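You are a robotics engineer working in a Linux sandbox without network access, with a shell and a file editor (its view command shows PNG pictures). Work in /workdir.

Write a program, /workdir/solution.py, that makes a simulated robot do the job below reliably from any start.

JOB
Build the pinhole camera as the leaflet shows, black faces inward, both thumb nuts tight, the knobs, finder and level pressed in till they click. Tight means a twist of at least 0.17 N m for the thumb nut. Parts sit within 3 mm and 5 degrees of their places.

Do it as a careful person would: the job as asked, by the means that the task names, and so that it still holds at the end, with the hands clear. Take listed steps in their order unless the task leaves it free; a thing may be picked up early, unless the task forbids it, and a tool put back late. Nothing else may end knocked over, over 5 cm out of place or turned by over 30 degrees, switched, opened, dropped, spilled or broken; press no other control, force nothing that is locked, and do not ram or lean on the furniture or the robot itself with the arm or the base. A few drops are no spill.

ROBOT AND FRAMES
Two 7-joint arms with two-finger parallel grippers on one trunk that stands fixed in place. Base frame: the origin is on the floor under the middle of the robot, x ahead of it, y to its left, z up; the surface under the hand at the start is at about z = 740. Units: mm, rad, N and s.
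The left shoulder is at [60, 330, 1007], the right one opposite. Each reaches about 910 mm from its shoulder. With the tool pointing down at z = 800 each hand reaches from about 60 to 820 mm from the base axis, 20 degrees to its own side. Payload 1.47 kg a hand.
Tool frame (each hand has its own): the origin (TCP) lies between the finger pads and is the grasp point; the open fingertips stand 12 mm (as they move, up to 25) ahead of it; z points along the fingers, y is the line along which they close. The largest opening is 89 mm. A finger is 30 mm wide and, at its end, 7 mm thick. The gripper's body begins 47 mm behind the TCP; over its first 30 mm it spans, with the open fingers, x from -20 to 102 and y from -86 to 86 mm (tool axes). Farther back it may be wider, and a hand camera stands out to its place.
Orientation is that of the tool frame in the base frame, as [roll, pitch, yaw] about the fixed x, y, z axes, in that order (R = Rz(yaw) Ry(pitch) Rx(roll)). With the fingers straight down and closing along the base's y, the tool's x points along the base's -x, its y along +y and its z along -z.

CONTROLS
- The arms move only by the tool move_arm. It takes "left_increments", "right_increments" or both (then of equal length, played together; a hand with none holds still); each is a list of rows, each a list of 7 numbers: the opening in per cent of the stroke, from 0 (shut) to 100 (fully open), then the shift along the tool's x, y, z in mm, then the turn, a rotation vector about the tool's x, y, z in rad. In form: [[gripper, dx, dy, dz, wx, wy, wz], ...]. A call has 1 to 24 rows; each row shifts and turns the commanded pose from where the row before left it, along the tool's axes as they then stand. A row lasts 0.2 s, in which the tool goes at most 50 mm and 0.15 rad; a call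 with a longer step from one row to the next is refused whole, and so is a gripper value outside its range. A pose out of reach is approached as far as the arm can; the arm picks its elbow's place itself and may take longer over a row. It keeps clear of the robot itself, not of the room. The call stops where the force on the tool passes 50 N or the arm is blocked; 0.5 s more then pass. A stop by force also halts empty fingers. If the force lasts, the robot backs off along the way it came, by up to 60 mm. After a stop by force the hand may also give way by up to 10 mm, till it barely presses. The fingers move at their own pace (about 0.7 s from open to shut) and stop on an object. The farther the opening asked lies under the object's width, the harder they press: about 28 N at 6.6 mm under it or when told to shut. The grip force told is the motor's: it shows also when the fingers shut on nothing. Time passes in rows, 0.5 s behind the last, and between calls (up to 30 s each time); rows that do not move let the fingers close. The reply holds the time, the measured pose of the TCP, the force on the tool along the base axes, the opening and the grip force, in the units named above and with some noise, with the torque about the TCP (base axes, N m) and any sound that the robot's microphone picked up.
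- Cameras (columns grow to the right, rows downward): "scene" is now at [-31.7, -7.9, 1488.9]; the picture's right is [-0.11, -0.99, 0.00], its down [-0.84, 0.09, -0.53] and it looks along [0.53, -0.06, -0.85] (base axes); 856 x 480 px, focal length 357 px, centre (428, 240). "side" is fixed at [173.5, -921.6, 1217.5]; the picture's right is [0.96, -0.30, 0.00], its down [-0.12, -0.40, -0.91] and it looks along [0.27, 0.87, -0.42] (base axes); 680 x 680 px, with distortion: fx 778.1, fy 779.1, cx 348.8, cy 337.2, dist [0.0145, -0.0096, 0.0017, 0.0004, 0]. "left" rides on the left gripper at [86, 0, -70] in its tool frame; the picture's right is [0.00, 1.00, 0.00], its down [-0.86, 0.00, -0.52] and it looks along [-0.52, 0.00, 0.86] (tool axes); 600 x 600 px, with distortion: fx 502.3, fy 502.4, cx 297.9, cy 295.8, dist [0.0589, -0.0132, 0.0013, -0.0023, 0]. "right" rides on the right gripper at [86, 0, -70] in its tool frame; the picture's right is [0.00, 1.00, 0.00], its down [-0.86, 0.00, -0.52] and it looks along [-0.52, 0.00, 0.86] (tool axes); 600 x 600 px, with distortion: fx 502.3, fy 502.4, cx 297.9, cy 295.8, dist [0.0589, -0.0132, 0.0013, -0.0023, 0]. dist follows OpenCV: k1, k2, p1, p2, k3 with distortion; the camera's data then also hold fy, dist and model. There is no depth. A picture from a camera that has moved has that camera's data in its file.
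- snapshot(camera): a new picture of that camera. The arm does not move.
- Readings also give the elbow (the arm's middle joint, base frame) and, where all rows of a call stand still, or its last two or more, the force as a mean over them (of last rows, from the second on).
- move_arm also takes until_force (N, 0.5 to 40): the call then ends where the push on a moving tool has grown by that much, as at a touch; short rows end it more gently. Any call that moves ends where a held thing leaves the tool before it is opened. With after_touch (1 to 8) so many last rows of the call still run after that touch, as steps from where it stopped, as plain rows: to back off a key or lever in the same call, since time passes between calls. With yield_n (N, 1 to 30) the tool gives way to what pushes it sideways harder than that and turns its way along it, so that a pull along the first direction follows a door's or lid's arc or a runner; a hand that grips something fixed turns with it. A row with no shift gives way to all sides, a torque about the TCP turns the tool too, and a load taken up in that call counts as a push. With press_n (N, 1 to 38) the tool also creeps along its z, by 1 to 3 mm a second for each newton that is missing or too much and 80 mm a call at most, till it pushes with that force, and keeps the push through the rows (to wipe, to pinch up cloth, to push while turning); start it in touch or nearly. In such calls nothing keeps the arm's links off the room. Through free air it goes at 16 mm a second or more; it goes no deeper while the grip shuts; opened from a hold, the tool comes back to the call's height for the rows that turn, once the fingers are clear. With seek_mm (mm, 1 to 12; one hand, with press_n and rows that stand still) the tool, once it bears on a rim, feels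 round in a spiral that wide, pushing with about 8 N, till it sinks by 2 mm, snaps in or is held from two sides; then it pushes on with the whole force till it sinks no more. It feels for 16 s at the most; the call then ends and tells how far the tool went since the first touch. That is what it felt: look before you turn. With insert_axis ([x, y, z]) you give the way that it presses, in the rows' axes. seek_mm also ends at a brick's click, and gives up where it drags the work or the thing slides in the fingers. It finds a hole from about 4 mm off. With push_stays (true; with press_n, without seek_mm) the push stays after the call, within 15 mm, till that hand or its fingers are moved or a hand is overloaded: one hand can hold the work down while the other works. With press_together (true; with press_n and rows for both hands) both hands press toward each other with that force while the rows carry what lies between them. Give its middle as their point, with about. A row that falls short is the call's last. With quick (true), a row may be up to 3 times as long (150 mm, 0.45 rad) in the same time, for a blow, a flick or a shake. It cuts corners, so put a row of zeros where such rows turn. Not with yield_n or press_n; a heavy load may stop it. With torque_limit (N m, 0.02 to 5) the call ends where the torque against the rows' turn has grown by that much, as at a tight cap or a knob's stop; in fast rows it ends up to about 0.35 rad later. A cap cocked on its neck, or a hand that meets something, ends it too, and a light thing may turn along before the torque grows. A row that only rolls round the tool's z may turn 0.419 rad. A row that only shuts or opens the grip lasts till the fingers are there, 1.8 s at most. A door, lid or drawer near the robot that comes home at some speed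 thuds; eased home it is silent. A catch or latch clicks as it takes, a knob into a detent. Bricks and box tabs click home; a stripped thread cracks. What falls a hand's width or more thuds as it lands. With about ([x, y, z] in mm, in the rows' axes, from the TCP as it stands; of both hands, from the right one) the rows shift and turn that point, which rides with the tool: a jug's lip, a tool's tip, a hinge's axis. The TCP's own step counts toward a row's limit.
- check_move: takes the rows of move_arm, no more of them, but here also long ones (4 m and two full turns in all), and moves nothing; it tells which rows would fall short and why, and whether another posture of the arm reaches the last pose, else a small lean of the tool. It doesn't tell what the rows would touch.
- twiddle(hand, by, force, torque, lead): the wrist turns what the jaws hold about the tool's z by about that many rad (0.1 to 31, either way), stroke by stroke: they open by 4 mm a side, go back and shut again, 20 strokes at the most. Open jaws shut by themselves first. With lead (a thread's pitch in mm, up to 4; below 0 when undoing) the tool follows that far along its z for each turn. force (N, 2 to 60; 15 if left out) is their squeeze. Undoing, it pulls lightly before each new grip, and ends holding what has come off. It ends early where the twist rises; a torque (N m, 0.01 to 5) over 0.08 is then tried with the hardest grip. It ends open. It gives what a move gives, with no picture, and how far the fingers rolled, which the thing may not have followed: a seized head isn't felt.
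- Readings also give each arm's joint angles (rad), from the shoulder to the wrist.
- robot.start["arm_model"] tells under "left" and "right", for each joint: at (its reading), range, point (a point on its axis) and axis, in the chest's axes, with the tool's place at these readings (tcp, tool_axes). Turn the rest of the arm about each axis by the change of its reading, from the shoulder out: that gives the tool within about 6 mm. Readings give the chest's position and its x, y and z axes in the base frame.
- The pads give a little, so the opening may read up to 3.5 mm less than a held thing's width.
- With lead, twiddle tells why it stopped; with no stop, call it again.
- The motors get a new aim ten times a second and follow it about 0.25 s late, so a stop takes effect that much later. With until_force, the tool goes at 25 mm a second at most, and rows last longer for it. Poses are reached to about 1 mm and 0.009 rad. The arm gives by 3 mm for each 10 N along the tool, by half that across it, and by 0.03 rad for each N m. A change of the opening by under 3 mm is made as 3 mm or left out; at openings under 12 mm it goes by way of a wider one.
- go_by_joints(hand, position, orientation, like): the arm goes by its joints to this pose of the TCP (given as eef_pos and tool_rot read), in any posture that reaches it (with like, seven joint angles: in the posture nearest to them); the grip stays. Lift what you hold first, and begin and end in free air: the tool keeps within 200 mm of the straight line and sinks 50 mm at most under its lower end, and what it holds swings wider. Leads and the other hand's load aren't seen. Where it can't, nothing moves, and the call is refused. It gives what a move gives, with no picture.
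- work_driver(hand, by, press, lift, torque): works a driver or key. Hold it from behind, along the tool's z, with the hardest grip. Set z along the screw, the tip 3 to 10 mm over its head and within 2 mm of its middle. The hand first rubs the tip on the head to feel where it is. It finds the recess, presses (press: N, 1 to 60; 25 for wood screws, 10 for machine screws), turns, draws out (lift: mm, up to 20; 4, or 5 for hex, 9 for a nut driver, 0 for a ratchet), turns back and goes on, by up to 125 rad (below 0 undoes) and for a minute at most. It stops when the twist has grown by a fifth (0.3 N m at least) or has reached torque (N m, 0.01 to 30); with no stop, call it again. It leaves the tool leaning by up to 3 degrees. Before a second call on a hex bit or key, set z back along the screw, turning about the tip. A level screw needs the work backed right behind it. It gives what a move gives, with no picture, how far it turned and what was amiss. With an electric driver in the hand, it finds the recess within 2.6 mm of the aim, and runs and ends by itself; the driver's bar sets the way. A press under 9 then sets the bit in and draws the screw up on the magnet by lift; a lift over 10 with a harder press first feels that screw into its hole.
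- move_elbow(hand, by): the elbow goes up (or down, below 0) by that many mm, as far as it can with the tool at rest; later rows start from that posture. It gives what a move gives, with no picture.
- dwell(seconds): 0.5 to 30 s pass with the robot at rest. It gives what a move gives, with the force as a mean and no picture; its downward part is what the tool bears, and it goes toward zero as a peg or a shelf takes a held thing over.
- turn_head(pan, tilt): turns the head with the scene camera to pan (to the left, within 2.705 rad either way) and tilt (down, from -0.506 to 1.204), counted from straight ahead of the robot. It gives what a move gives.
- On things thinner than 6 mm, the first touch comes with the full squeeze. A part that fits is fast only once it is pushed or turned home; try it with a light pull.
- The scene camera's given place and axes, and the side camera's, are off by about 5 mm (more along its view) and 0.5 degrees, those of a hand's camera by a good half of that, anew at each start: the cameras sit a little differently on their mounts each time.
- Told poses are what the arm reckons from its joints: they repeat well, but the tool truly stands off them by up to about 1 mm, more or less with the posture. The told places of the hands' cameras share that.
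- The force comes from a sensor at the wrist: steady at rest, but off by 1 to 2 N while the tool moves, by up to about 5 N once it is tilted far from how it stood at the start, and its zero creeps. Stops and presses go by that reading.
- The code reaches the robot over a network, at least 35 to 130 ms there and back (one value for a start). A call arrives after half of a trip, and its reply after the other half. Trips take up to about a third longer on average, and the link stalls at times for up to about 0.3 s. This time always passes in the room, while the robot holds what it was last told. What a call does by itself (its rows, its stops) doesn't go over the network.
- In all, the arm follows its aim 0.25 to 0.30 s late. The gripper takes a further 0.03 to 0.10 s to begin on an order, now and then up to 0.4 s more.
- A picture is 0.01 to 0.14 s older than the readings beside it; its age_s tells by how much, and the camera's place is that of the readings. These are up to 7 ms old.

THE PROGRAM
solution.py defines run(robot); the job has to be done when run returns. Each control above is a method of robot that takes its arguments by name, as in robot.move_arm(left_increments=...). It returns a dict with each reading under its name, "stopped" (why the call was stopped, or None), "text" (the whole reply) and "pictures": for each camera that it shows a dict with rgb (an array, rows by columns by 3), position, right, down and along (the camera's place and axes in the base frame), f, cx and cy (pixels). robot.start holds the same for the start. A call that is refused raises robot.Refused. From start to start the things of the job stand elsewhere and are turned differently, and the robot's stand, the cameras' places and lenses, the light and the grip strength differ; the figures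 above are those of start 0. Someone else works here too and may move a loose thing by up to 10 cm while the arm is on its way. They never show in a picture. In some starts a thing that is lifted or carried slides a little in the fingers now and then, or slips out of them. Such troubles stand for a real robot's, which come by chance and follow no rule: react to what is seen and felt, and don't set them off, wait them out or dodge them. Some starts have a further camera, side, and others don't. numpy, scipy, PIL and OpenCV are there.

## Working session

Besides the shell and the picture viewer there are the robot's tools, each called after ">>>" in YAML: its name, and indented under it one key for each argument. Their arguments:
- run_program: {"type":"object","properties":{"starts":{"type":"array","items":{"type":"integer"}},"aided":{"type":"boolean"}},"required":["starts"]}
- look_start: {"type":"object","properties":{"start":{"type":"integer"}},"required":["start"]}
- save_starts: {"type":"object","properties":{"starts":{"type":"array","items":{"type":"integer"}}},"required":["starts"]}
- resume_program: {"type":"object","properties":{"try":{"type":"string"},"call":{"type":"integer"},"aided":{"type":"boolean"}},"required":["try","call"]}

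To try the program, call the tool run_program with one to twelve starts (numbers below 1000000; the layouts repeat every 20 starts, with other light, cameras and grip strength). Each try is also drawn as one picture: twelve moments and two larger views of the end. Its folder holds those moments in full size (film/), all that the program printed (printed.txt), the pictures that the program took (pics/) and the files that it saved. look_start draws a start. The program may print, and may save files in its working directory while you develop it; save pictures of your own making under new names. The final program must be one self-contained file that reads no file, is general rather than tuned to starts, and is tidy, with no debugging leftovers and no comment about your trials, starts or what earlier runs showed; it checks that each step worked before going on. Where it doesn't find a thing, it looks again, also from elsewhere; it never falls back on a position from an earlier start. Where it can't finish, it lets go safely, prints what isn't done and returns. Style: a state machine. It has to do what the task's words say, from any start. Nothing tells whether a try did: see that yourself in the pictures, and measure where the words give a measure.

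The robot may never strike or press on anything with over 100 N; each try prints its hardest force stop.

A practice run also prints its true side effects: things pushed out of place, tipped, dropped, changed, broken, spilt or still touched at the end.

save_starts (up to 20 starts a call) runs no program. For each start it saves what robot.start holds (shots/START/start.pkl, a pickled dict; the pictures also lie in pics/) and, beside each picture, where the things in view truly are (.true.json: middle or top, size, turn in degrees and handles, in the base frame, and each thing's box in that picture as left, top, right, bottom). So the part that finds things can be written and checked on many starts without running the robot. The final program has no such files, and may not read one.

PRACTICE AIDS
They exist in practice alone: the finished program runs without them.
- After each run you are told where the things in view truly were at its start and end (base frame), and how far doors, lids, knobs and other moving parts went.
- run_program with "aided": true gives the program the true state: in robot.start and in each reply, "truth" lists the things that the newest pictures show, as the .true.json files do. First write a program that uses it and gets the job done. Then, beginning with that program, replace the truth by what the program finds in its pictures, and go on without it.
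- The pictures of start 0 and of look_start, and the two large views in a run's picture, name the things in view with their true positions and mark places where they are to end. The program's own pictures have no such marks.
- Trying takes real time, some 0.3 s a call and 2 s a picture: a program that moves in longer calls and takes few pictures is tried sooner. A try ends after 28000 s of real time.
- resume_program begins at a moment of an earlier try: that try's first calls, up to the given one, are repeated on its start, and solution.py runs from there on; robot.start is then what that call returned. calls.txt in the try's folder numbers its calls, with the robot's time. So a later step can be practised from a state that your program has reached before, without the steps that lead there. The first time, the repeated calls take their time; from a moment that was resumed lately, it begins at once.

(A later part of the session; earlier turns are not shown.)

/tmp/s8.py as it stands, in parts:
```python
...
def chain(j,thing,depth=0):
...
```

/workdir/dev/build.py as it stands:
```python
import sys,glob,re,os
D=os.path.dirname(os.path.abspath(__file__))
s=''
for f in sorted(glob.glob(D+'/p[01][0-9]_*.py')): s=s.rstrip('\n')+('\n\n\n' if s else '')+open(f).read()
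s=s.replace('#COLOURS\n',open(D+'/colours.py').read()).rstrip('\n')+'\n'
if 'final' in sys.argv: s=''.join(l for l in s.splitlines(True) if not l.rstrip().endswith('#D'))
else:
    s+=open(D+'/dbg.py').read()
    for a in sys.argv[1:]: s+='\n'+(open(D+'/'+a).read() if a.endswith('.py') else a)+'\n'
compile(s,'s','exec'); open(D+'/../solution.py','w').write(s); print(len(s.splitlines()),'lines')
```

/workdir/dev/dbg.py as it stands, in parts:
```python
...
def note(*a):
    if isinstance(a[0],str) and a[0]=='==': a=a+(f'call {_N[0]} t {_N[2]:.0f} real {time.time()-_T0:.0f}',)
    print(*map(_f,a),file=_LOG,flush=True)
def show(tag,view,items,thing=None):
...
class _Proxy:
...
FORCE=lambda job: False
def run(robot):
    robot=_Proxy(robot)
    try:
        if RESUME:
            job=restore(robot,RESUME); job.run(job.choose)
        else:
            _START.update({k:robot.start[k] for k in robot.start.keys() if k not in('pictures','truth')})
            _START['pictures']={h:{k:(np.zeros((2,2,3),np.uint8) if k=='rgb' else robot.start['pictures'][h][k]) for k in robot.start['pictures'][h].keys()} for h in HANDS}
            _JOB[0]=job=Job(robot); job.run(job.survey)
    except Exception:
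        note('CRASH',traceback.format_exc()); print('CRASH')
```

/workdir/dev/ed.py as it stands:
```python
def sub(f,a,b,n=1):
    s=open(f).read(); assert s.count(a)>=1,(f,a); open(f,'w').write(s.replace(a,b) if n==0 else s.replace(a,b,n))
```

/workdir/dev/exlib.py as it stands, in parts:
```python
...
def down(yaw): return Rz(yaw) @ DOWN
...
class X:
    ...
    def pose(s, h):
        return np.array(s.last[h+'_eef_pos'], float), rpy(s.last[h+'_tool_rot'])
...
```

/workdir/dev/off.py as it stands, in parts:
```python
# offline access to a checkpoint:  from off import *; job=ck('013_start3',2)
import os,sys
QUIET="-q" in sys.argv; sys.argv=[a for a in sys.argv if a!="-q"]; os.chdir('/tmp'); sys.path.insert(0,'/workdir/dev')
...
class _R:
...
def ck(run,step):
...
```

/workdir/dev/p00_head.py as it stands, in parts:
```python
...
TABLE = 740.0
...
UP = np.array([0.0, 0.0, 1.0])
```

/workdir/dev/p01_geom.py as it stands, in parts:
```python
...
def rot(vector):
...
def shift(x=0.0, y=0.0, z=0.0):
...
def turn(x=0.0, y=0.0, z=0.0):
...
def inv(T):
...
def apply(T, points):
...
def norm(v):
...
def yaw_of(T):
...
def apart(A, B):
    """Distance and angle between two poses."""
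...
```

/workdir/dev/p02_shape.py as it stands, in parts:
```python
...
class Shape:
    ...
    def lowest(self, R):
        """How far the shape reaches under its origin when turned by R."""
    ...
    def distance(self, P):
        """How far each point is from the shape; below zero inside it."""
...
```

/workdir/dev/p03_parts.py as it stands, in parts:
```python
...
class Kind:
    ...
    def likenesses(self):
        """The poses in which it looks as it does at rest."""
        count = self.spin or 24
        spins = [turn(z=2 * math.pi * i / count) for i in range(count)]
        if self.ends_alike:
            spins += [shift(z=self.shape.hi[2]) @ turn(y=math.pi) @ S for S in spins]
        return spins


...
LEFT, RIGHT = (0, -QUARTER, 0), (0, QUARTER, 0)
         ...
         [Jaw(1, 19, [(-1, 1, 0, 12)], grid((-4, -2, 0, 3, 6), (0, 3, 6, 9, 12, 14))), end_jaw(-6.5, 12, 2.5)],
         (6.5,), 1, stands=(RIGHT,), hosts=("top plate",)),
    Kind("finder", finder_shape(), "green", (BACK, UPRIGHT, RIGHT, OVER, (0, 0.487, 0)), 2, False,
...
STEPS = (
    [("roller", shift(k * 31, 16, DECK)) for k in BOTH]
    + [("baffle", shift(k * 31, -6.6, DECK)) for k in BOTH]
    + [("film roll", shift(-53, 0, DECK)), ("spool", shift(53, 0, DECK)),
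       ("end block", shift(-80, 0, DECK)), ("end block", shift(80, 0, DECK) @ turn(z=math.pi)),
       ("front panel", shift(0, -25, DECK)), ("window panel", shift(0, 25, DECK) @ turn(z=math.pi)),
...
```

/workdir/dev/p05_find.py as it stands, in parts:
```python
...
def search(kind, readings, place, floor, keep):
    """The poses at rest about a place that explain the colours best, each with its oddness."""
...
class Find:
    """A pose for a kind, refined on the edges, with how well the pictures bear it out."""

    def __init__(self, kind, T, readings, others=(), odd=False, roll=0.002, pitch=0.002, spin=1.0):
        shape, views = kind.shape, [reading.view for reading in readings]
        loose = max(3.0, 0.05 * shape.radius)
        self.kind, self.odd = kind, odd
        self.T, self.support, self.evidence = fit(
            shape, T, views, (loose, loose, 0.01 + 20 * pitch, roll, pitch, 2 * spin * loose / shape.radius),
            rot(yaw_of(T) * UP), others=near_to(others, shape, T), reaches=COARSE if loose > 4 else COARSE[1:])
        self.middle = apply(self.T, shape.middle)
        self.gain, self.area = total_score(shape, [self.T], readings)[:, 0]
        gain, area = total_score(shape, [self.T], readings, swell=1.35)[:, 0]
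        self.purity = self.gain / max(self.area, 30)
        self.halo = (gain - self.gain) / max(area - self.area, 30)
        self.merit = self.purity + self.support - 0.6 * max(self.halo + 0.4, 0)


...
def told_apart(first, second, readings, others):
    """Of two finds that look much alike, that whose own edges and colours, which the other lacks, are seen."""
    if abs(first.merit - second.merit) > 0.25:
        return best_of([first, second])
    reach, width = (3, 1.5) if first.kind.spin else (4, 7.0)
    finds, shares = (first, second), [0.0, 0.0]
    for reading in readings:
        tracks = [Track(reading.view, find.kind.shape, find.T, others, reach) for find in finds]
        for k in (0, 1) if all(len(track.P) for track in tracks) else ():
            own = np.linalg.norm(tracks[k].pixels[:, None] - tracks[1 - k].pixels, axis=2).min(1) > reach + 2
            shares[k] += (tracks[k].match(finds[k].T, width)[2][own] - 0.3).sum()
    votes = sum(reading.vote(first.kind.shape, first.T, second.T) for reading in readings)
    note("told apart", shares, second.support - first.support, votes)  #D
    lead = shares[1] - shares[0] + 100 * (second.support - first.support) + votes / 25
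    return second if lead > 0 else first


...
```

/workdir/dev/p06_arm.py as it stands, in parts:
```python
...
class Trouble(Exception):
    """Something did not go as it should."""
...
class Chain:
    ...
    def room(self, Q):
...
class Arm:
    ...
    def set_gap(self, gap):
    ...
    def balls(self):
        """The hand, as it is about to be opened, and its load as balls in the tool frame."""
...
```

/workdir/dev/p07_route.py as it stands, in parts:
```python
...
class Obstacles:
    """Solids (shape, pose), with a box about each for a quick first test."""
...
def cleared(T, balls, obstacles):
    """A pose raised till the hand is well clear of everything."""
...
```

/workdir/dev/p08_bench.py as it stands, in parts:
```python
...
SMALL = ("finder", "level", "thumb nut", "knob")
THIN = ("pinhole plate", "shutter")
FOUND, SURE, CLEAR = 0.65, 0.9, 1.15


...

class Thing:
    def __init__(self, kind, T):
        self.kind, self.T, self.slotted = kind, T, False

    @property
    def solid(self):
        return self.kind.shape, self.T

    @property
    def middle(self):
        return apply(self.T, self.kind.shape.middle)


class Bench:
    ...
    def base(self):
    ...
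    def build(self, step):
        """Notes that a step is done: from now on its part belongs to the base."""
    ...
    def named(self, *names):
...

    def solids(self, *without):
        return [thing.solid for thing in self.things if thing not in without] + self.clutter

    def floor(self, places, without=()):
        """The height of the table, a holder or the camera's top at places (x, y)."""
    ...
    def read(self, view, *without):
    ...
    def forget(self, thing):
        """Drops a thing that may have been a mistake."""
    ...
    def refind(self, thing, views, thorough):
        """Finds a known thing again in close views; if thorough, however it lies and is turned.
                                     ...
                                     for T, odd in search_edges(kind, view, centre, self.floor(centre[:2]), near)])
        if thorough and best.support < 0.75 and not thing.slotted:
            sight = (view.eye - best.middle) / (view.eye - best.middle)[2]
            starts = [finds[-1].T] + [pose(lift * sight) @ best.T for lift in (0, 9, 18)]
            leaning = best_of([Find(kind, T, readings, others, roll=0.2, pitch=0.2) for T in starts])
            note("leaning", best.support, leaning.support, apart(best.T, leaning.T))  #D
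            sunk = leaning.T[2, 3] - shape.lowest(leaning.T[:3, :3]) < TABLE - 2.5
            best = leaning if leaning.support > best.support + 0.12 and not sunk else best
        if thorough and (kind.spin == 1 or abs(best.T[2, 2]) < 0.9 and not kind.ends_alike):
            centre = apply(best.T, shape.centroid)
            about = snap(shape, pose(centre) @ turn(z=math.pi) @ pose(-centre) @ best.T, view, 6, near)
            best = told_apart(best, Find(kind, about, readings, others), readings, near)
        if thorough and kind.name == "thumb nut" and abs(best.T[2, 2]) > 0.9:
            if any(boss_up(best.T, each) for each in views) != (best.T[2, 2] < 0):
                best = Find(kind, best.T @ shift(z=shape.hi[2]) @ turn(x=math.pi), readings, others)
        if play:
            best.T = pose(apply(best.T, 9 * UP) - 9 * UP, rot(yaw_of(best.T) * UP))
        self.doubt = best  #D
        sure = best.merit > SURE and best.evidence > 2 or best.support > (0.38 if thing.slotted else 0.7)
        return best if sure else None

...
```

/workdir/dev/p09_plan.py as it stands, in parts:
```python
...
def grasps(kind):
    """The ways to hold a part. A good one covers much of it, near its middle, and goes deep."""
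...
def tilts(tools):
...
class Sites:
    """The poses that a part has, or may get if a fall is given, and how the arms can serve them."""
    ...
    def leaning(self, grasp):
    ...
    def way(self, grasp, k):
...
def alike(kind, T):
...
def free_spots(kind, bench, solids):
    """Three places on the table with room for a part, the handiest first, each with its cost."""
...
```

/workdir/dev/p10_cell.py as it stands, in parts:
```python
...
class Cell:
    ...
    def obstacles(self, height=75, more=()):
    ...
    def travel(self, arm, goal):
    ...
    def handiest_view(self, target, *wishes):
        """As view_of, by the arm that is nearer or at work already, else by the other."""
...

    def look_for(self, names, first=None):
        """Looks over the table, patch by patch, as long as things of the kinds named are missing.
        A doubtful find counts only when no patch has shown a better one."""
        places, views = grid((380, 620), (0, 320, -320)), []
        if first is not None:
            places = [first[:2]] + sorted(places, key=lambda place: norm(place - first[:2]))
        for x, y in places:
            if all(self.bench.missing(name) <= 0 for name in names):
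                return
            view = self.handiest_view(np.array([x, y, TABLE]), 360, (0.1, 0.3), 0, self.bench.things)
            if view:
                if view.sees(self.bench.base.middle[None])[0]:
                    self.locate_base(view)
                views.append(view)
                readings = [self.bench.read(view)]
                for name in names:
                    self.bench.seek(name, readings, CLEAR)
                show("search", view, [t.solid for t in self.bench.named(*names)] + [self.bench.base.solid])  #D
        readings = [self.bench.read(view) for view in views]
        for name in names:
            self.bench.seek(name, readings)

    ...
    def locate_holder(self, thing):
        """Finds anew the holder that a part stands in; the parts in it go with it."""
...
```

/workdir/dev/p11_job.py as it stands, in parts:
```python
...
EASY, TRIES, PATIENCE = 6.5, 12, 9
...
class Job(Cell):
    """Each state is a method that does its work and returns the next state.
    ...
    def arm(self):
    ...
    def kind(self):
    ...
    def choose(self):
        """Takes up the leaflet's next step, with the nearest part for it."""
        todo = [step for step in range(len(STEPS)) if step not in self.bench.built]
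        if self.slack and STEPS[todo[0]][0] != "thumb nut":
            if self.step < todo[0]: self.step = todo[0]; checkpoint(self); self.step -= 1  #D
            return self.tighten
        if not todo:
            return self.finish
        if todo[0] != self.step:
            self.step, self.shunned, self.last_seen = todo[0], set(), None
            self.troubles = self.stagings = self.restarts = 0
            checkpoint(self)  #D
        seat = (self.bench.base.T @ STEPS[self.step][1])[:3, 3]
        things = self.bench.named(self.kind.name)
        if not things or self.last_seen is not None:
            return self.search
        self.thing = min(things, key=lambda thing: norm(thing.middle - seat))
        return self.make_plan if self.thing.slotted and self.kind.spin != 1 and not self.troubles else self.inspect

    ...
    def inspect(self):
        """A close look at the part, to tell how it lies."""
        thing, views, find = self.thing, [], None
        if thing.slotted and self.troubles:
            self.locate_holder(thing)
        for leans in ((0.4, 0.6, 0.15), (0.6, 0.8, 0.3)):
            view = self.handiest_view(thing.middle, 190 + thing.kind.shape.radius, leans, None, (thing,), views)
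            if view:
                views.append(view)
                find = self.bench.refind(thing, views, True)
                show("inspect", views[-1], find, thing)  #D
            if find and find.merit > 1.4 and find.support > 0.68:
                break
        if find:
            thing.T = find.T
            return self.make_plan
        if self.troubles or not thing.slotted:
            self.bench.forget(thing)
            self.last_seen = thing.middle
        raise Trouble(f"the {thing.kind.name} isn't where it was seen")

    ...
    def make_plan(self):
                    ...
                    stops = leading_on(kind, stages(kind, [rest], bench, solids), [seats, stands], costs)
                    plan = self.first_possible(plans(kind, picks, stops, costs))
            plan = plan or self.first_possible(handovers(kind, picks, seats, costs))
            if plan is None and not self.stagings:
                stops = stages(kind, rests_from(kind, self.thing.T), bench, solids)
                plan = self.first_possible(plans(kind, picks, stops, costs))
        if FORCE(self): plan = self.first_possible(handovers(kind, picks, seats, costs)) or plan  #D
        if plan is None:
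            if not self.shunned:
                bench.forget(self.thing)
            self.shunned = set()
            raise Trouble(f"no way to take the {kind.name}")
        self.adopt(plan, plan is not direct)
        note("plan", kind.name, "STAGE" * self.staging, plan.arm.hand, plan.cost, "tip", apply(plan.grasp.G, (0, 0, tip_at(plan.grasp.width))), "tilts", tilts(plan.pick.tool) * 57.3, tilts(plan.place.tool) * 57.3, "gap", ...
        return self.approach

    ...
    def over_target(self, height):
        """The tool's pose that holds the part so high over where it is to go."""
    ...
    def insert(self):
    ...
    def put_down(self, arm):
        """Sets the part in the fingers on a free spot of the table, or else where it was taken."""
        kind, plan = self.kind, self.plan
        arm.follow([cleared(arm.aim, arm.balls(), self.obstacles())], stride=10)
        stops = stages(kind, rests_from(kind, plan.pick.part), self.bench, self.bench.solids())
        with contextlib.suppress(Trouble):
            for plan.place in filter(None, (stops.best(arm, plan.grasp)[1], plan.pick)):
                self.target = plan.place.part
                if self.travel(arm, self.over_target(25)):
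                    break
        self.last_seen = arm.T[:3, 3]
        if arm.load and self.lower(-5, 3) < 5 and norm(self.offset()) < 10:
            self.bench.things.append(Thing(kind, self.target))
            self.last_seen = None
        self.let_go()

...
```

```bash
cd /workdir/dev; python - <<'E'
from ed import sub
sub('p03_parts.py','''        if self.ends_alike:
            spins += [shift(z=self.shape.hi[2]) @ turn(y=math.pi) @ S for S in spins]
        return spins
''','''        return spins + [self.upended(S) for S in spins if self.ends_alike]

    def upended(self, T):
        """A pose turned end for end."""
        return T @ shift(z=self.shape.hi[2]) @ turn(y=math.pi)
''')
sub('p05_find.py','''    """A pose for a kind, refined on the edges, with how well the pictures bear it out."""
''','''    """A pose for a kind, refined on the edges, with how well the pictures bear it out. It is clear
    unless the thing would look the same if it were turned round."""
''')
sub('p05_find.py','''        self.kind, self.odd = kind, odd
''','''        self.kind, self.odd, self.clear = kind, odd, True
''')
sub('p05_find.py','''    """Of two finds that look much alike, that whose own edges and colours, which the other lacks, are seen."""
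''','''    """Of two finds that look much alike, that whose own edges and colours, which the other lacks,
    are seen. In a tie it is the first."""
''')
sub('p05_find.py','''    return second if lead > 0 else first
''','''    better = second if lead > 1.5 else first
    better.clear = abs(lead) > 4
    return better
''')
sub('p08_bench.py','''        if thorough and (kind.spin == 1 or abs(best.T[2, 2]) < 0.9 and not kind.ends_alike):
''','''        if kind.name in PLAIN:
            best.T = best.T if best.T[:3, 2] @ thing.T[:3, 2] > 0 else kind.upended(best.T)
        elif thorough and (kind.spin == 1 or abs(best.T[2, 2]) < 0.9 and not kind.ends_alike):
''')
sub('p08_bench.py','''            best = told_apart(best, Find(kind, about, readings, others), readings, near)
''','''            pair = sorted((best, Find(kind, about, readings, others)), key=lambda find: apart(find.T, thing.T)[1])
            best = told_apart(*pair, readings, near)
''')
sub('p08_bench.py','best.T @ shift(z=shape.hi[2]) @ turn(x=math.pi), readings','kind.upended(best.T), readings')
sub('p08_bench.py','''THIN = ("pinhole plate", "shutter")
''','''THIN = ("pinhole plate", "shutter")
PLAIN = ("baffle", "pinhole plate")
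''')
sub('p08_bench.py','''class Thing:
    def __init__(self, kind, T):
        self.kind, self.T, self.slotted = kind, T, False
''','''class Thing:
    """A thing at its pose. It is slotted if it stands in a holder, and sure if a close look has shown it well."""

    def __init__(self, kind, T):
        self.kind, self.T, self.slotted, self.sure = kind, T, False, False
''')
sub('p08_bench.py','''    def solids(self, *without):''','''    def neighbours(self, thing):
        """The loose parts next to a thing."""
        return [other for other in self.things if other is not thing and other.kind.jaws and not other.slotted
                and other.kind.shape.distance(apply(inv(other.T), thing.middle)[None])[0] < 75]

    def solids(self, *without):''')
sub('p10_cell.py','''    def look_for(self, names, first=None):''','''    def examine(self, thing):
        """Looks closely how a thing lies, from more sides while in doubt; tells whether it was found."""
        views, find = [], None
        for count, leans in enumerate(((0.4, 0.6, 0.15), (0.6, 0.8, 0.3), (0.8, 0.6), (0.8, 0.6))):
            view = self.handiest_view(thing.middle, 190 + thing.kind.shape.radius, leans, None, (thing,), views)
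            if view:
                views.append(view)
                find = self.bench.refind(thing, views, True)
                show("inspect", views[-1], find, thing)  #D
            thing.sure = find is not None and find.merit > 1.4 and find.support > 0.68
            if (thing.sure or count) and (find is None or find.clear):
                break
        if find:
            thing.T = find.T
        return find is not None

    def look_for(self, names, first=None):''')
s=open('p11_job.py').read()
a=s.index('        """A close look at the part, to tell how it lies."""'); b=s.index('        if self.troubles or not thing.slotted:')
s=s[:a]+'''        """A close look at the part; after a mishap also at its holder or at the things around it."""
        thing = self.thing
        if thing.slotted and self.troubles:
            self.locate_holder(thing)
        if self.examine(thing):
            for other in self.bench.neighbours(thing) if self.troubles and not thing.slotted else ():
                if not self.examine(other):
                    self.bench.things.remove(other)
            return self.make_plan
'''+s[b:]
open('p11_job.py','w').write(s)
sub('p11_job.py','''            if not self.shunned:
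                bench.forget(self.thing)''','''            if not self.shunned and not self.thing.sure:
                bench.forget(self.thing)''')
sub('p11_job.py','''            self.bench.things.append(Thing(kind, self.target))
            self.last_seen = None
''','''            upended = kind.name == "baffle" and len(self.tried) == TRIES
            self.bench.things.append(Thing(kind, kind.upended(self.target) if upended else self.target))
            self.last_seen, self.tried = None, []
''')
sub('p11_job.py','''        """Sets the part in the fingers on a free spot of the table, or else where it was taken."""
''','''        """Sets the part in the fingers on a free spot of the table, or else where it was taken.
        A baffle's ends look alike: one that hasn't gone on its pins is taken to be upside down."""
''')
E
python build.py; cat /tmp/s10.py; cat /tmp/reg.py | head -30
```

```text
2902 lines
import sys; sys.path.insert(0,'/workdir/dev'); sys.path.insert(0,'/tmp')
from s8 import *
rng=np.random.default_rng(int(sys.argv[2]))
j=ck(sys.argv[1],0); b=j.bench; only=[int(x) for x in sys.argv[3:]]
for step in range(19):
    j.step=step; kind=j.kind; seat=(b.base.T@STEPS[step][1])[:3,3]
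    th=min(b.named(kind.name),key=lambda t:norm(t.middle-seat))
    if step in (only or (1,3,4,5,7,8,9,10,11,13,15,16,17,18)):
        for n,rest in enumerate(kind.rests):
            line='%s rest %d:'%(kind.name,n)
            for _ in range(2):
                while True:
                    R=rot(rng.uniform(0,6.28)*UP)@rest; p=np.array([rng.uniform(300,620),rng.uniform(-300,300)])
                    T=pose((*p,b.floor(p)+kind.shape.lowest(R)),R); P=apply(T,kind.shape.points)
                    if (b.floor(P[:,:2])==b.floor(p)).all() and Obstacles(b.solids(th)).room(P+UP*30*(b.floor(p)>741),np.zeros(len(P)))>15: break
                th.T=T; th.slotted=False; line+='  [%d %d %d]'%(*p,b.floor(p))+chain(j,th)
            print(line,flush=True)
    b.things.remove(th); b.build(step)
import sys; sys.path.insert(0,'/workdir/dev')
from off import *
from show import *
import glob
exec(open('/workdir/dev/lib0.py').read().split("def overlay")[1].split("def bundle")[0].join(["def overlay",""]))
def gv(p):
    d,items=pickle.load(open(p,'rb')); d.pop('_tones',0)
    v=View.__new__(View); v.__dict__.update(d); v.rgb=cv2.imdecode(d['rgb'],1)[...,::-1].copy(); v.blinds=[(finger_shape(round(d['gap'])),v.tool)]
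    return v,[(Shape(*a),T) for a,T in items]
_note=note
note=lambda *a: None
ims=[]
for run in sys.argv[2:]:
    step=None; last=None
    for l in open(f'/workdir/runs/{run}/log.txt'):
        if l.startswith('CHECKPOINT'): step=int(l.split()[2])
        if l.startswith('inspect'): name=l[8:].split(' moved')[0].split(' NOT')[0]; line=l
        if l.startswith('pic') and 'inspect' in l and (sys.argv[1]=='all' or name in sys.argv[1]):
            v,it=gv(f'/workdir/runs/{run}/{l.split()[1]}.pkl')
            j=ck(run,step) if step is not None else ck('018_start5',14); b=j.bench; mid=apply(it[0][1],it[0][0].middle)
            ths=b.named(name)
            if not ths: continue
            th=min(ths,key=lambda t:norm(t.middle-mid))
            if norm(th.middle-mid)>25: th.T=it[0][1]
            t=time.time(); b.refind(th,[v],True); f=b.doubt
            P=f.kind.shape.points; a=apply(f.T,P); o=apply(it[0][1],P); d=cKDTree(o).query(a)[0].max()
            print(len(ims),run,l.split()[1],name,'d %.1f zz %.2f merit %.2f pur %.2f sup %.2f ev %.0f t %.1f'%(d,f.T[2,2],f.merit,f.purity,f.support,f.evidence,time.time()-t),'| was',line.split('zz')[1].strip()[:26])
            u=v.project(f.middle).astype(int); r=int(1.3*f.kind.shape.radius*502/norm(f.middle-v.eye)); x0,y0=np.clip(u-r,0,600-2*r)
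            im=overlay(v,[(f.kind.shape,f.T)],(x0,y0,x0+2*r,y0+2*r),240/(2*r)); cv2.putText(im,str(len(ims)),(2,14),0,.5,(255,255,0)); ims.append(im)
mont(ims,6,'/workdir/v/a.png')
```

```bash
cd /workdir/dev; export OMP_NUM_THREADS=1; python - <<'E'
from ed import sub
sub('p11_job.py','self.step, self.shunned, self.last_seen = todo[0], set(), None','self.step, self.shunned, self.last_seen, self.tried = todo[0], set(), None, []')
E
python build.py; cat /tmp/s8.py; cat > /tmp/s11.py <<'E'
import sys; sys.path.insert(0,'/workdir/dev'); sys.path.insert(0,'/tmp')
from s8 import *
rng=np.random.default_rng(int(sys.argv[2]))
j=ck(sys.argv[1],0); b=j.bench; cases=[]
for step in range(19):
    j.step=step; kind=j.kind; seat=(b.base.T@STEPS[step][1])[:3,3]
    th=min(b.named(kind.name),key=lambda t:norm(t.middle-seat)); home=th.middle
    lying=[r for r in kind.rests if abs(r[2,2])<0.9 or kind.name in SMALL+('top plate',)]
    for _ in range(1 if step<8 else 2):
        while True:
            rest=lying[rng.integers(len(lying))]
            R=rot(rng.uniform(0,6.28)*UP)@rest; s=rng.choice([0,rng.uniform(),rng.uniform(),1]); p=(home+(seat-home)*s)[:2]+rng.normal(0,40,2)
            T=pose((*(p-(R@kind.shape.middle)[:2]),b.floor(p)+kind.shape.lowest(R)),R); P=apply(T,kind.shape.points)
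            if (b.floor(P[:,:2])==b.floor(p)).all() and Obstacles(b.solids(th)).room(P[P[:,2]>P[:,2].min()+1.5],np.zeros((P[:,2]>P[:,2].min()+1.5).sum()))>0.5: break
        th.T=T; th.slotted=False; th.sure=True; t=time.time(); r=chain(j,th)
        print(step,kind.name,'up',np.round(R[2],1),'[%d %d %d]'%(*p,b.floor(p)),r,'%.0fs'%(time.time()-t),flush=True); cases.append((step,T,r))
        if th not in b.things: b.things.append(th)
    b.things.remove(th); b.build(step)
pickle.dump(cases,open(f'/tmp/drops_{sys.argv[1]}.pkl','wb'))
E
(timeout 560 python /tmp/s11.py -q 037_start80 1 > /tmp/o1.txt 2>&1 &  timeout 560 python /tmp/s11.py -q 037_start78 2 > /tmp/o2.txt 2>&1; wait); cat /tmp/o1.txt /tmp/o2.txt | cut -c1-150
```

```text
2902 lines
import sys; sys.path.insert(0,'/workdir/dev')
from off import *
import off
def chain(j,thing,depth=0):
    out=''; j.thing=thing; j.stagings=0; j.shunned=set(); j.within_reach=lambda p:True
    while True:
        t=time.time()
        try: j.make_plan()
        except Trouble: return out+' NOWAY(%.0fs)'%(time.time()-t)
        p=j.plan; hand=getattr(p,'then',None)
        out+=' %s%s%.1f/%d-%d'%('H' if hand else 'S'*j.staging,p.arm.hand[0],p.cost,tilts(p.pick.tool)*57.3+.5,tilts(p.place.tool)*57.3+.5)+('e%d'%p.place.early if p.place.early>1 else '')+('(%.0fs)'%(time.time()-t) if time.time()-t>6 else '')
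        if hand: out+='>%.1f/%d-%d'%(hand.cost,tilts(hand.pick.tool)*57.3+.5,tilts(hand.place.tool)*57.3+.5)
        if not j.staging or hand: return out
        thing.T=p.place.part; thing.slotted=False; j.stagings+=1
if __name__=='__main__':
  for run in sys.argv[1:]:
    j=ck(run,0); b=j.bench; line=run
    for step in range(19):
        j.step=step; things=b.named(j.kind.name); seat=(b.base.T@STEPS[step][1])[:3,3]
        if things:
            th=min(things,key=lambda t:norm(t.middle-seat)); line+=' |'+j.kind.name[:4]+chain(j,th); b.things.remove(th)
        else: line+=' |MISSING '+j.kind.name
        b.build(step)
    print(line,flush=True)
0 roller up [-1.  0.  0.] [379 -447 758]  Sr10.9/30-60 r1.5/0-0 5s
1 roller up [-1.  0.  0.] [372 -442 758]  Sr11.6/45-45 r1.5/0-0 5s
2 baffle up [ 0. -1.  0.] [379 222 740]  Sr19.8/30-30 r6.4/60-30 5s
3 baffle up [ 0. -1.  0.] [441 210 762]  Sl8.2/30-60 r2.0/0-0 3s
4 film roll up [-1.  0.  0.] [258 194 740]  r6.3/30-60 1s
5 spool up [-1.  0.  0.] [409 -123 754]  Sl12.7/30-15(10s) r6.5/30-60 12s
6 end block up [ 0. -1.  0.] [508 -53 740]  Sr7.9/45-45 r1.6/0-0 5s
7 end block up [ 0. -1.  0.] [515 -216 740]  Sr10.5/30-60 r1.6/0-0 5s
8 front panel up [0. 1. 0.] [496 255 762]  Sl13.1/45-45 r1.7/0-0 2s
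8 front panel up [0. 1. 0.] [500 218 762]  Sl10.6/30-60 r1.8/0-0 2s
9 window panel up [0. 1. 0.] [662 172 740]  Hl8.8/15-44>8.8/48-0 1s
9 window panel up [ 0. -1.  0.] [488 159 762]  Hl9.7/0-43>9.7/47-0 1s
10 pinhole plate up [ 0. -1.  0.] [470 144 762]  Hr20.5/0-41>20.5/49-0 5s
10 pinhole plate up [ 0. -1.  0.] [479 167 762]  Hr20.6/0-41>20.6/49-0 5s
11 top plate up [0. 0. 1.] [450 -246 740]  r5.9/0-0 1s
11 top plate up [ 0.  0. -1.] [444 -388 758]  Hr9.0/15-73(11s)>9.0/82-15 11s
12 thumb nut up [ 0.  0. -1.] [508 -23 740]  Sr21.7/60-30e1(8s) Sr10.3/60-30e5 r2.5/0-0 11s
12 thumb nut up [ 0.  0. -1.] [587 44 740]  Sr21.8/60-30e1(6s) Sr10.3/60-30e5 r2.5/0-0 9s
13 thumb nut up [0. 0. 1.] [368 -129 740]  l3.1/0-0 1s
13 thumb nut up [-1.  0.  0.] [355 -158 740]  Sr14.3/30-60e5 r2.5/0-0 5s
14 knob up [-1.  0.  0.] [271 -34 740]  r8.6/30-60e4 5s
14 knob up [ 0.  0. -1.] [346 -66 740]  Sr16.2/30-60 r8.7/30-60e4 10s
15 knob up [-1.  0.  0.] [485 -190 740]  r8.7/30-60e4 3s
15 knob up [ 0.  0. -1.] [221 -168 740]  Sr16.2/30-60 r8.7/30-60e4 10s
16 level up [-0.6  0.   0.8] [515 -212 740]  r6.8/7-45(6s) 6s
16 level up [-1.  0.  0.] [641 -328 740]  Sr3.3/0-0(39s) NOWAY(37s) 76s
17 finder up [ 0.  0. -1.] [324 -236 740]  Sr13.1/30-60 r7.7/45-45e2 8s
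17 finder up [-0.5  0.   0.9] [494 -124 740]  r5.6/28-0 1s
18 shutter up [ 0. -1.  0.] [297 -86 740]  Sl20.0/0-0 r13.0/30-60 2s
18 shutter up [ 0. -1.  0.] [593 44 740]  Sl20.0/0-0 r12.9/30-60 2s
0 roller up [-1.  0.  0.] [476 -207 758]  Sl11.3/45-45 r1.5/0-0 7s
1 roller up [-1.  0.  0.] [498 -287 758]  Sr10.5/60-30 r1.5/0-0 5s
2 baffle up [-1.  0.  0.] [357 16 740]  Sl11.1/45-45 r1.9/0-0 3s
3 baffle up [-1.  0.  0.] [510 279 762]  Sr13.7/45-45 r1.9/0-0 3s
4 film roll up [-1.  0.  0.] [318 -115 740]  Sr8.2/30-60(7s) r1.8/0-0 8s
5 spool up [-1.  0.  0.] [519 -56 754]  Sr14.8/0-0(6s) Sr11.5/30-60 r4.4/15-15e1 13s
6 end block up [-1.  0.  0.] [334 -91 740]  Sr9.2/0-0(9s) Sl7.3/30-60 r1.8/0-0 14s
7 end block up [-1.  0.  0.] [733 -319 740]  Sr9.3/15-15(8s) Sr7.2/30-60 r1.7/0-0 12s
8 front panel up [0. 1. 0.] [476 451 740]  Sl10.4/45-45 l2.0/0-0 3s
8 front panel up [ 0. -1.  0.] [533 441 740]  Sl10.3/45-45 l2.0/0-0 3s
9 window panel up [ 0. -1.  0.] [600 225 762]  Hl9.7/0-43>9.7/47-0 1s
9 window panel up [0. 1. 0.] [572 153 762]  Hl9.8/15-49>9.8/47-0 1s
10 pinhole plate up [ 0. -1.  0.] [509 114 762]  Hl20.8/0-41(7s)>20.8/49-0 7s
10 pinhole plate up [ 0. -1.  0.] [580 172 762]  Hl20.8/0-41(7s)>20.8/49-0 7s
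11 top plate up [ 0.  0. -1.] [537 -323 758]  Hr9.1/30-86(12s)>9.1/81-15 12s
11 top plate up [ 0.  0. -1.] [507 -293 758]  Hr9.0/15-82(11s)>9.0/86-30 11s
12 thumb nut up [0. 0. 1.] [640 0 740]  r2.5/0-0 1s
12 thumb nut up [ 0.  0. -1.] [615 -55 740]  Sr23.5/60-30e1(8s) Sl11.7/30-60e5 r2.6/0-0 11s
13 thumb nut up [ 0.  0. -1.] [548 -57 832]  Sl21.6/45-45e5(16s) Sl11.0/60-30e5 r2.6/0-0 21s
13 thumb nut up [ 0.  0. -1.] [702 -128 740]  Sr22.5/60-30e1(8s) Sl11.7/30-60e5 r2.6/0-0 11s
14 knob up [ 0.  0. -1.] [413 -17 740]  Sl17.2/30-60(7s) l9.0/60-30e4 11s
14 knob up [-0.9  0.   0.5] [459 -61 832]  r4.8/45-15e4 4s
15 knob up [ 0.  0. -1.] [338 -285 740]  Sl17.2/30-60(6s) l9.1/60-30e4 10s
15 knob up [ 0.  0. -1.] [495 16 740]  Sl17.3/30-60(6s) l9.1/60-30e4 10s
16 level up [0. 0. 1.] [488 -64 832]  r3.5/0-0(10s) 10s
16 level up [0. 0. 1.] [388 -246 740]  r3.7/0-0 4s
17 finder up [-1.  0.  0.] [393 -256 740]  r9.5/30-60e2 3s
17 finder up [0. 0. 1.] [342 -353 740]  r2.1/15-15 1s
18 shutter up [ 0. -1.  0.] [550 115 762]  Sl19.8/0-0 r11.7/30-60 2s
18 shutter up [ 0. -1.  0.] [624 100 762]  r12.9/30-60 1s
```

```bash
cd /workdir/dev; export OMP_NUM_THREADS=1; cat > /tmp/e3.py <<'E'
import sys; sys.path.insert(0,'/workdir/dev'); sys.path.insert(0,'/tmp')
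from s8 import *
for run in sys.argv[1:]:
    j=ck(run,16); b=j.bench; kind=j.kind; th=b.named('level')[0]
    print(run,'base',b.base.T[:3,3],yaw_of(b.base.T)*57.3)
    for n in (1,2,3):
        R=kind.rests[n]; p=free_spots(kind,b,b.solids(th))[0][0]
        th.T=pose((p[0],p[1],TABLE+kind.shape.lowest(R)),rot(0.7*UP)@R); th.sure=True; th.slotted=False
        print(' rest',n,chain(j,th),flush=True)
E
(python /tmp/e3.py -q 037_start80 037_start79 > /tmp/o1.txt 2>&1 &  python /tmp/e3.py -q 037_start78 037_start82 > /tmp/o2.txt 2>&1; wait); cat /tmp/o1.txt /tmp/o2.txt | cut -c1-150; grep -h "^inspect level" ../runs/03[67]*/log.txt | cut -c1-100 | awk '{print $(NF-5)}' | tr '\n' ' '
```

```text
037_start80 base [430.74 -98.65 740.  ] -89.61937863354946
 rest 1  Sr3.4/0-0(43s) NOWAY(38s)
 rest 2  Sr3.5/0-0e1(39s) NOWAY(34s)
 rest 3  l5.0/38-0
037_start79 base [468.85  20.35 740.  ] -4.530955584979191
 rest 1  Sr3.6/0-0(35s) NOWAY(35s)
 rest 2  Sr3.7/0-0e1(35s) NOWAY(38s)
 rest 3  l5.3/38-0(6s)
037_start78 base [474.51 -73.46 740.  ] 8.535920108083596
 rest 1  Sr3.5/0-0(47s) NOWAY(44s)
 rest 2  Sr3.7/0-0e1(37s) NOWAY(34s)
 rest 3  l5.2/38-0
037_start82 base [439.52  82.72 740.  ] -156.45735722911803
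 rest 1  Sr3.6/0-0(35s) NOWAY(36s)
 rest 2  Sr3.6/0-0e1(40s) NOWAY(38s)
 rest 3  l5.4/8-30
1.00 1.00 1.00 1.00 1.00 1.00 1.00 1.00 1.00 1.00 1.00 1.00 1.00 1.00 1.00 1.00 1.00 1.00 1.00 1.00 1.00 1.00 1.00 1.00 1.00 1.00 
```

```bash
cd /workdir/dev; export OMP_NUM_THREADS=1; python - <<'E'
from ed import sub
sub('p03_parts.py','(6.5,), 1, stands=(RIGHT,), hosts','(6.5,), 1, stands=((0, 0.66, 0),), hosts')
E
python build.py; cat > /tmp/e4.py <<'E'
import sys; sys.path.insert(0,'/workdir/dev'); sys.path.insert(0,'/tmp')
from s8 import *
j=ck('037_start79',16); b=j.bench; kind=j.kind; th=b.named('level')[0]
p=free_spots(kind,b,b.solids(th))[0][0]; ob=Obstacles([])
# which grasps are possible in which rest (table only)
for n,R in enumerate(kind.rests):
    T=pose((p[0],p[1],TABLE+kind.shape.lowest(R)),R); S=Sites(alike(kind,T),[]); out={}
    for g in grasps(kind):
        c=S.leaning(g)
        for k in np.flatnonzero(np.isfinite(c)):
            cost,site=S.way(g,k)
            if site: key=(g.family[0],round(g.family[1]*57.3),round(tilts(site.tool)*57.3)); out[key]=min(out.get(key,99),round(cost+g.cost,1))
    print(n,sorted(out.items()))
E
python /tmp/e4.py -q | cut -c1-900; (python /tmp/e3.py -q 037_start80  > /tmp/o1.txt 2>&1 &  python /tmp/e3.py -q 037_start82 > /tmp/o2.txt 2>&1; wait); cat /tmp/o1.txt /tmp/o2.txt | cut -c1-150
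```

```text
2902 lines
0 [((1, 0, 0), np.float64(2.0)), ((1, 15, 15), np.float64(2.1)), ((1, 30, 30), np.float64(2.2)), ((1, 45, 45), np.float64(2.2)), ((1, 60, 60), np.float64(2.2))]
1 [((1, 30, 60), np.float64(3.3)), ((1, 45, 45), np.float64(2.6)), ((1, 60, 30), np.float64(3.2)), ((1, 60, 33), np.float64(7.9)), ((1, 75, 15), np.float64(3.3)), ((1, 75, 21), np.float64(5.9)), ((1, 90, 0), np.float64(3.2)), ((1, 90, 15), np.float64(5.7)), ((1, 105, 15), np.float64(3.4)), ((1, 105, 21), np.float64(5.8)), ((1, 120, 30), np.float64(3.1)), ((1, 120, 33), np.float64(7.5)), ((1, 135, 45), np.float64(2.7)), ((1, 135, 47), np.float64(6.5)), ((1, 150, 60), np.float64(3.6)), ((2, 0, 0), np.float64(5.2)), ((2, 0, 15), np.float64(5.9)), ((2, 0, 30), np.float64(6.3)), ((2, 0, 45), np.float64(6.5)), ((2, 0, 60), np.float64(7.6)), ((2, 15, 0), np.float64(5.0)), ((2, 15, 15), np.float64(5.6)), ((2, 15, 30), np.float64(6.2)), ((2, 15, 45), np.float64(6.4)), ((2, 15, 60), np.float64(8.3)), ((2, 30, 0), np.float64(5.0)), ((2, 30, 15), np.float64(5.8)), ((2, 30, 30), np.float64(6.0)), ((2
2 [((1, 120, 60), np.float64(6.2)), ((1, 135, 45), np.float64(4.4)), ((1, 150, 30), np.float64(4.2)), ((1, 165, 15), np.float64(3.9)), ((1, 180, 0), np.float64(3.3))]
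3 [((1, 0, 38), np.float64(2.3)), ((1, 15, 23), np.float64(2.1)), ((1, 15, 24), np.float64(3.3)), ((1, 15, 52), np.float64(3.8)), ((1, 15, 53), np.float64(2.2)), ((1, 30, 8), np.float64(2.1)), ((1, 30, 11), np.float64(2.6)), ((1, 45, 7), np.float64(2.1)), ((1, 45, 12), np.float64(2.8)), ((1, 60, 22), np.float64(2.4)), ((1, 60, 25), np.float64(3.4)), ((1, 75, 37), np.float64(2.8)), ((1, 75, 39), np.float64(3.9)), ((1, 90, 52), np.float64(2.7)), ((1, 90, 54), np.float64(4.7))]
037_start80 base [430.74 -98.65 740.  ] -89.61937863354946
 rest 1  Sl9.7/45-7(15s) r4.5/38-0
 rest 2  Sr3.5/0-0e1(49s) NOWAY(40s)
 rest 3  l5.0/38-0
037_start82 base [439.52  82.72 740.  ] -156.45735722911803
 rest 1  Sl10.2/30-22e1(14s) r4.7/38-0
 rest 2  Sr3.6/0-0e1(46s) NOWAY(46s)
 rest 3  l5.4/8-30
```

```bash
cd /workdir/dev; export OMP_NUM_THREADS=1; python - <<'E'
from ed import sub
sub('p03_parts.py','(6.5,), 1, stands=((0, 0.66, 0),), hosts','(6.5,), 1, stands=((0, 0.66, 0), RIGHT), hosts')
sub('dbg.py','def run(robot):\n    robot=_Proxy(robot)\n','''DROPS=[]
_carry=Job.carry
def carry(self):
    if self.step in DROPS:
        DROPS.remove(self.step); arm=self.arm; rng=np.random.default_rng(_N[0])
        goal=cleared(self.over_target(0),arm.balls(),self.obstacles()); a=arm.aim
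        p=a[:3,3]+(goal[:3,3]-a[:3,3])*rng.uniform(0.15,0.7)
        self.travel(arm,cleared(pose(p,rot(rng.normal(0,0.08,3))@a[:3,:3]),arm.balls(),self.obstacles()))
        note('DEVDROP',self.kind.name,arm.T[:3,3]); arm.load=None; arm.set_gap(arm.gap+12); arm.set_gap(0)
        raise Trouble('dropped on purpose')
    return _carry(self)
Job.carry=carry
STRESS=None
def run(robot):
    robot=_Proxy(robot)
    if STRESS:
        k=int(os.environ.get('K',0) or abs(hash(tuple(robot.start['left_eef_pos'])))); note('cwd',os.getcwd())
        m=re.search(r'start(\\d+)',os.getcwd()); DROPS[:]=STRESS.get(int(m.group(1))) if m and int(m.group(1)) in STRESS else list(STRESS.values())[k%len(STRESS)]; note('DROPS',list(DROPS))
''')
E
python build.py; (python /tmp/e3.py -q 037_start80  > /tmp/o1.txt 2>&1 &  python /tmp/e3.py -q 037_start82 > /tmp/o2.txt 2>&1; wait); cat /tmp/o1.txt /tmp/o2.txt | cut -c1-150; cat build.py; grep -h "^CHECKPOINT step 2 " ../runs/037_start76/log.txt; sed -n '112,126p' ../runs/037_start76/calls.txt | cut -c1-100
```

```text
2918 lines
037_start80 base [430.74 -98.65 740.  ] -89.61937863354946
 rest 1  Sl9.7/45-7(14s) r4.5/38-0
 rest 2  Sr19.5/60-30e3(18s) Sr8.8/45-7(13s) r4.5/38-0
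 rest 3  l5.0/38-0
037_start82 base [439.52  82.72 740.  ] -156.45735722911803
 rest 1  Sl10.2/30-22e1(14s) r4.7/38-0
 rest 2  Sl20.7/60-30e3(18s) Sr9.1/45-7(13s) r4.7/38-0
 rest 3  l5.4/8-30
import sys,glob,re,os
D=os.path.dirname(os.path.abspath(__file__))
s=''
for f in sorted(glob.glob(D+'/p[01][0-9]_*.py')): s=s.rstrip('\n')+('\n\n\n' if s else '')+open(f).read()
s=s.replace('#COLOURS\n',open(D+'/colours.py').read()).rstrip('\n')+'\n'
if 'final' in sys.argv: s=''.join(l for l in s.splitlines(True) if not l.rstrip().endswith('#D'))
else:
    s+=open(D+'/dbg.py').read()
    for a in sys.argv[1:]: s+='\n'+(open(D+'/'+a).read() if a.endswith('.py') else a)+'\n'
compile(s,'s','exec'); open(D+'/../solution.py','w').write(s); print(len(s.splitlines()),'lines')
CHECKPOINT step 2 baffle call 114
112 158.5 s move_arm
113 159.6 s move_arm
114 159.7 s snapshot
115 160.8 s check_move
116 165.9 s move_arm
117 166.1 s check_move
118 166.2 s check_move
119 170.9 s move_arm
120 171.0 s check_move
121 171.2 s snapshot
122 172.2 s move_arm
123 174.4 s move_arm
124 175.5 s move_arm
125 176.6 s move_arm
126 177.7 s move_arm
```

```bash
cd /workdir/dev; python build.py "STRESS={76:[9,16],100:[2,9,16],101:[3,10,14],102:[9,11,18],103:[5,10,16],104:[7,12,17],105:[4,8,16,18],106:[3,9,15,17],107:[0,10,11,13],108:[10,17,18]}"
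```

```text
2920 lines
```

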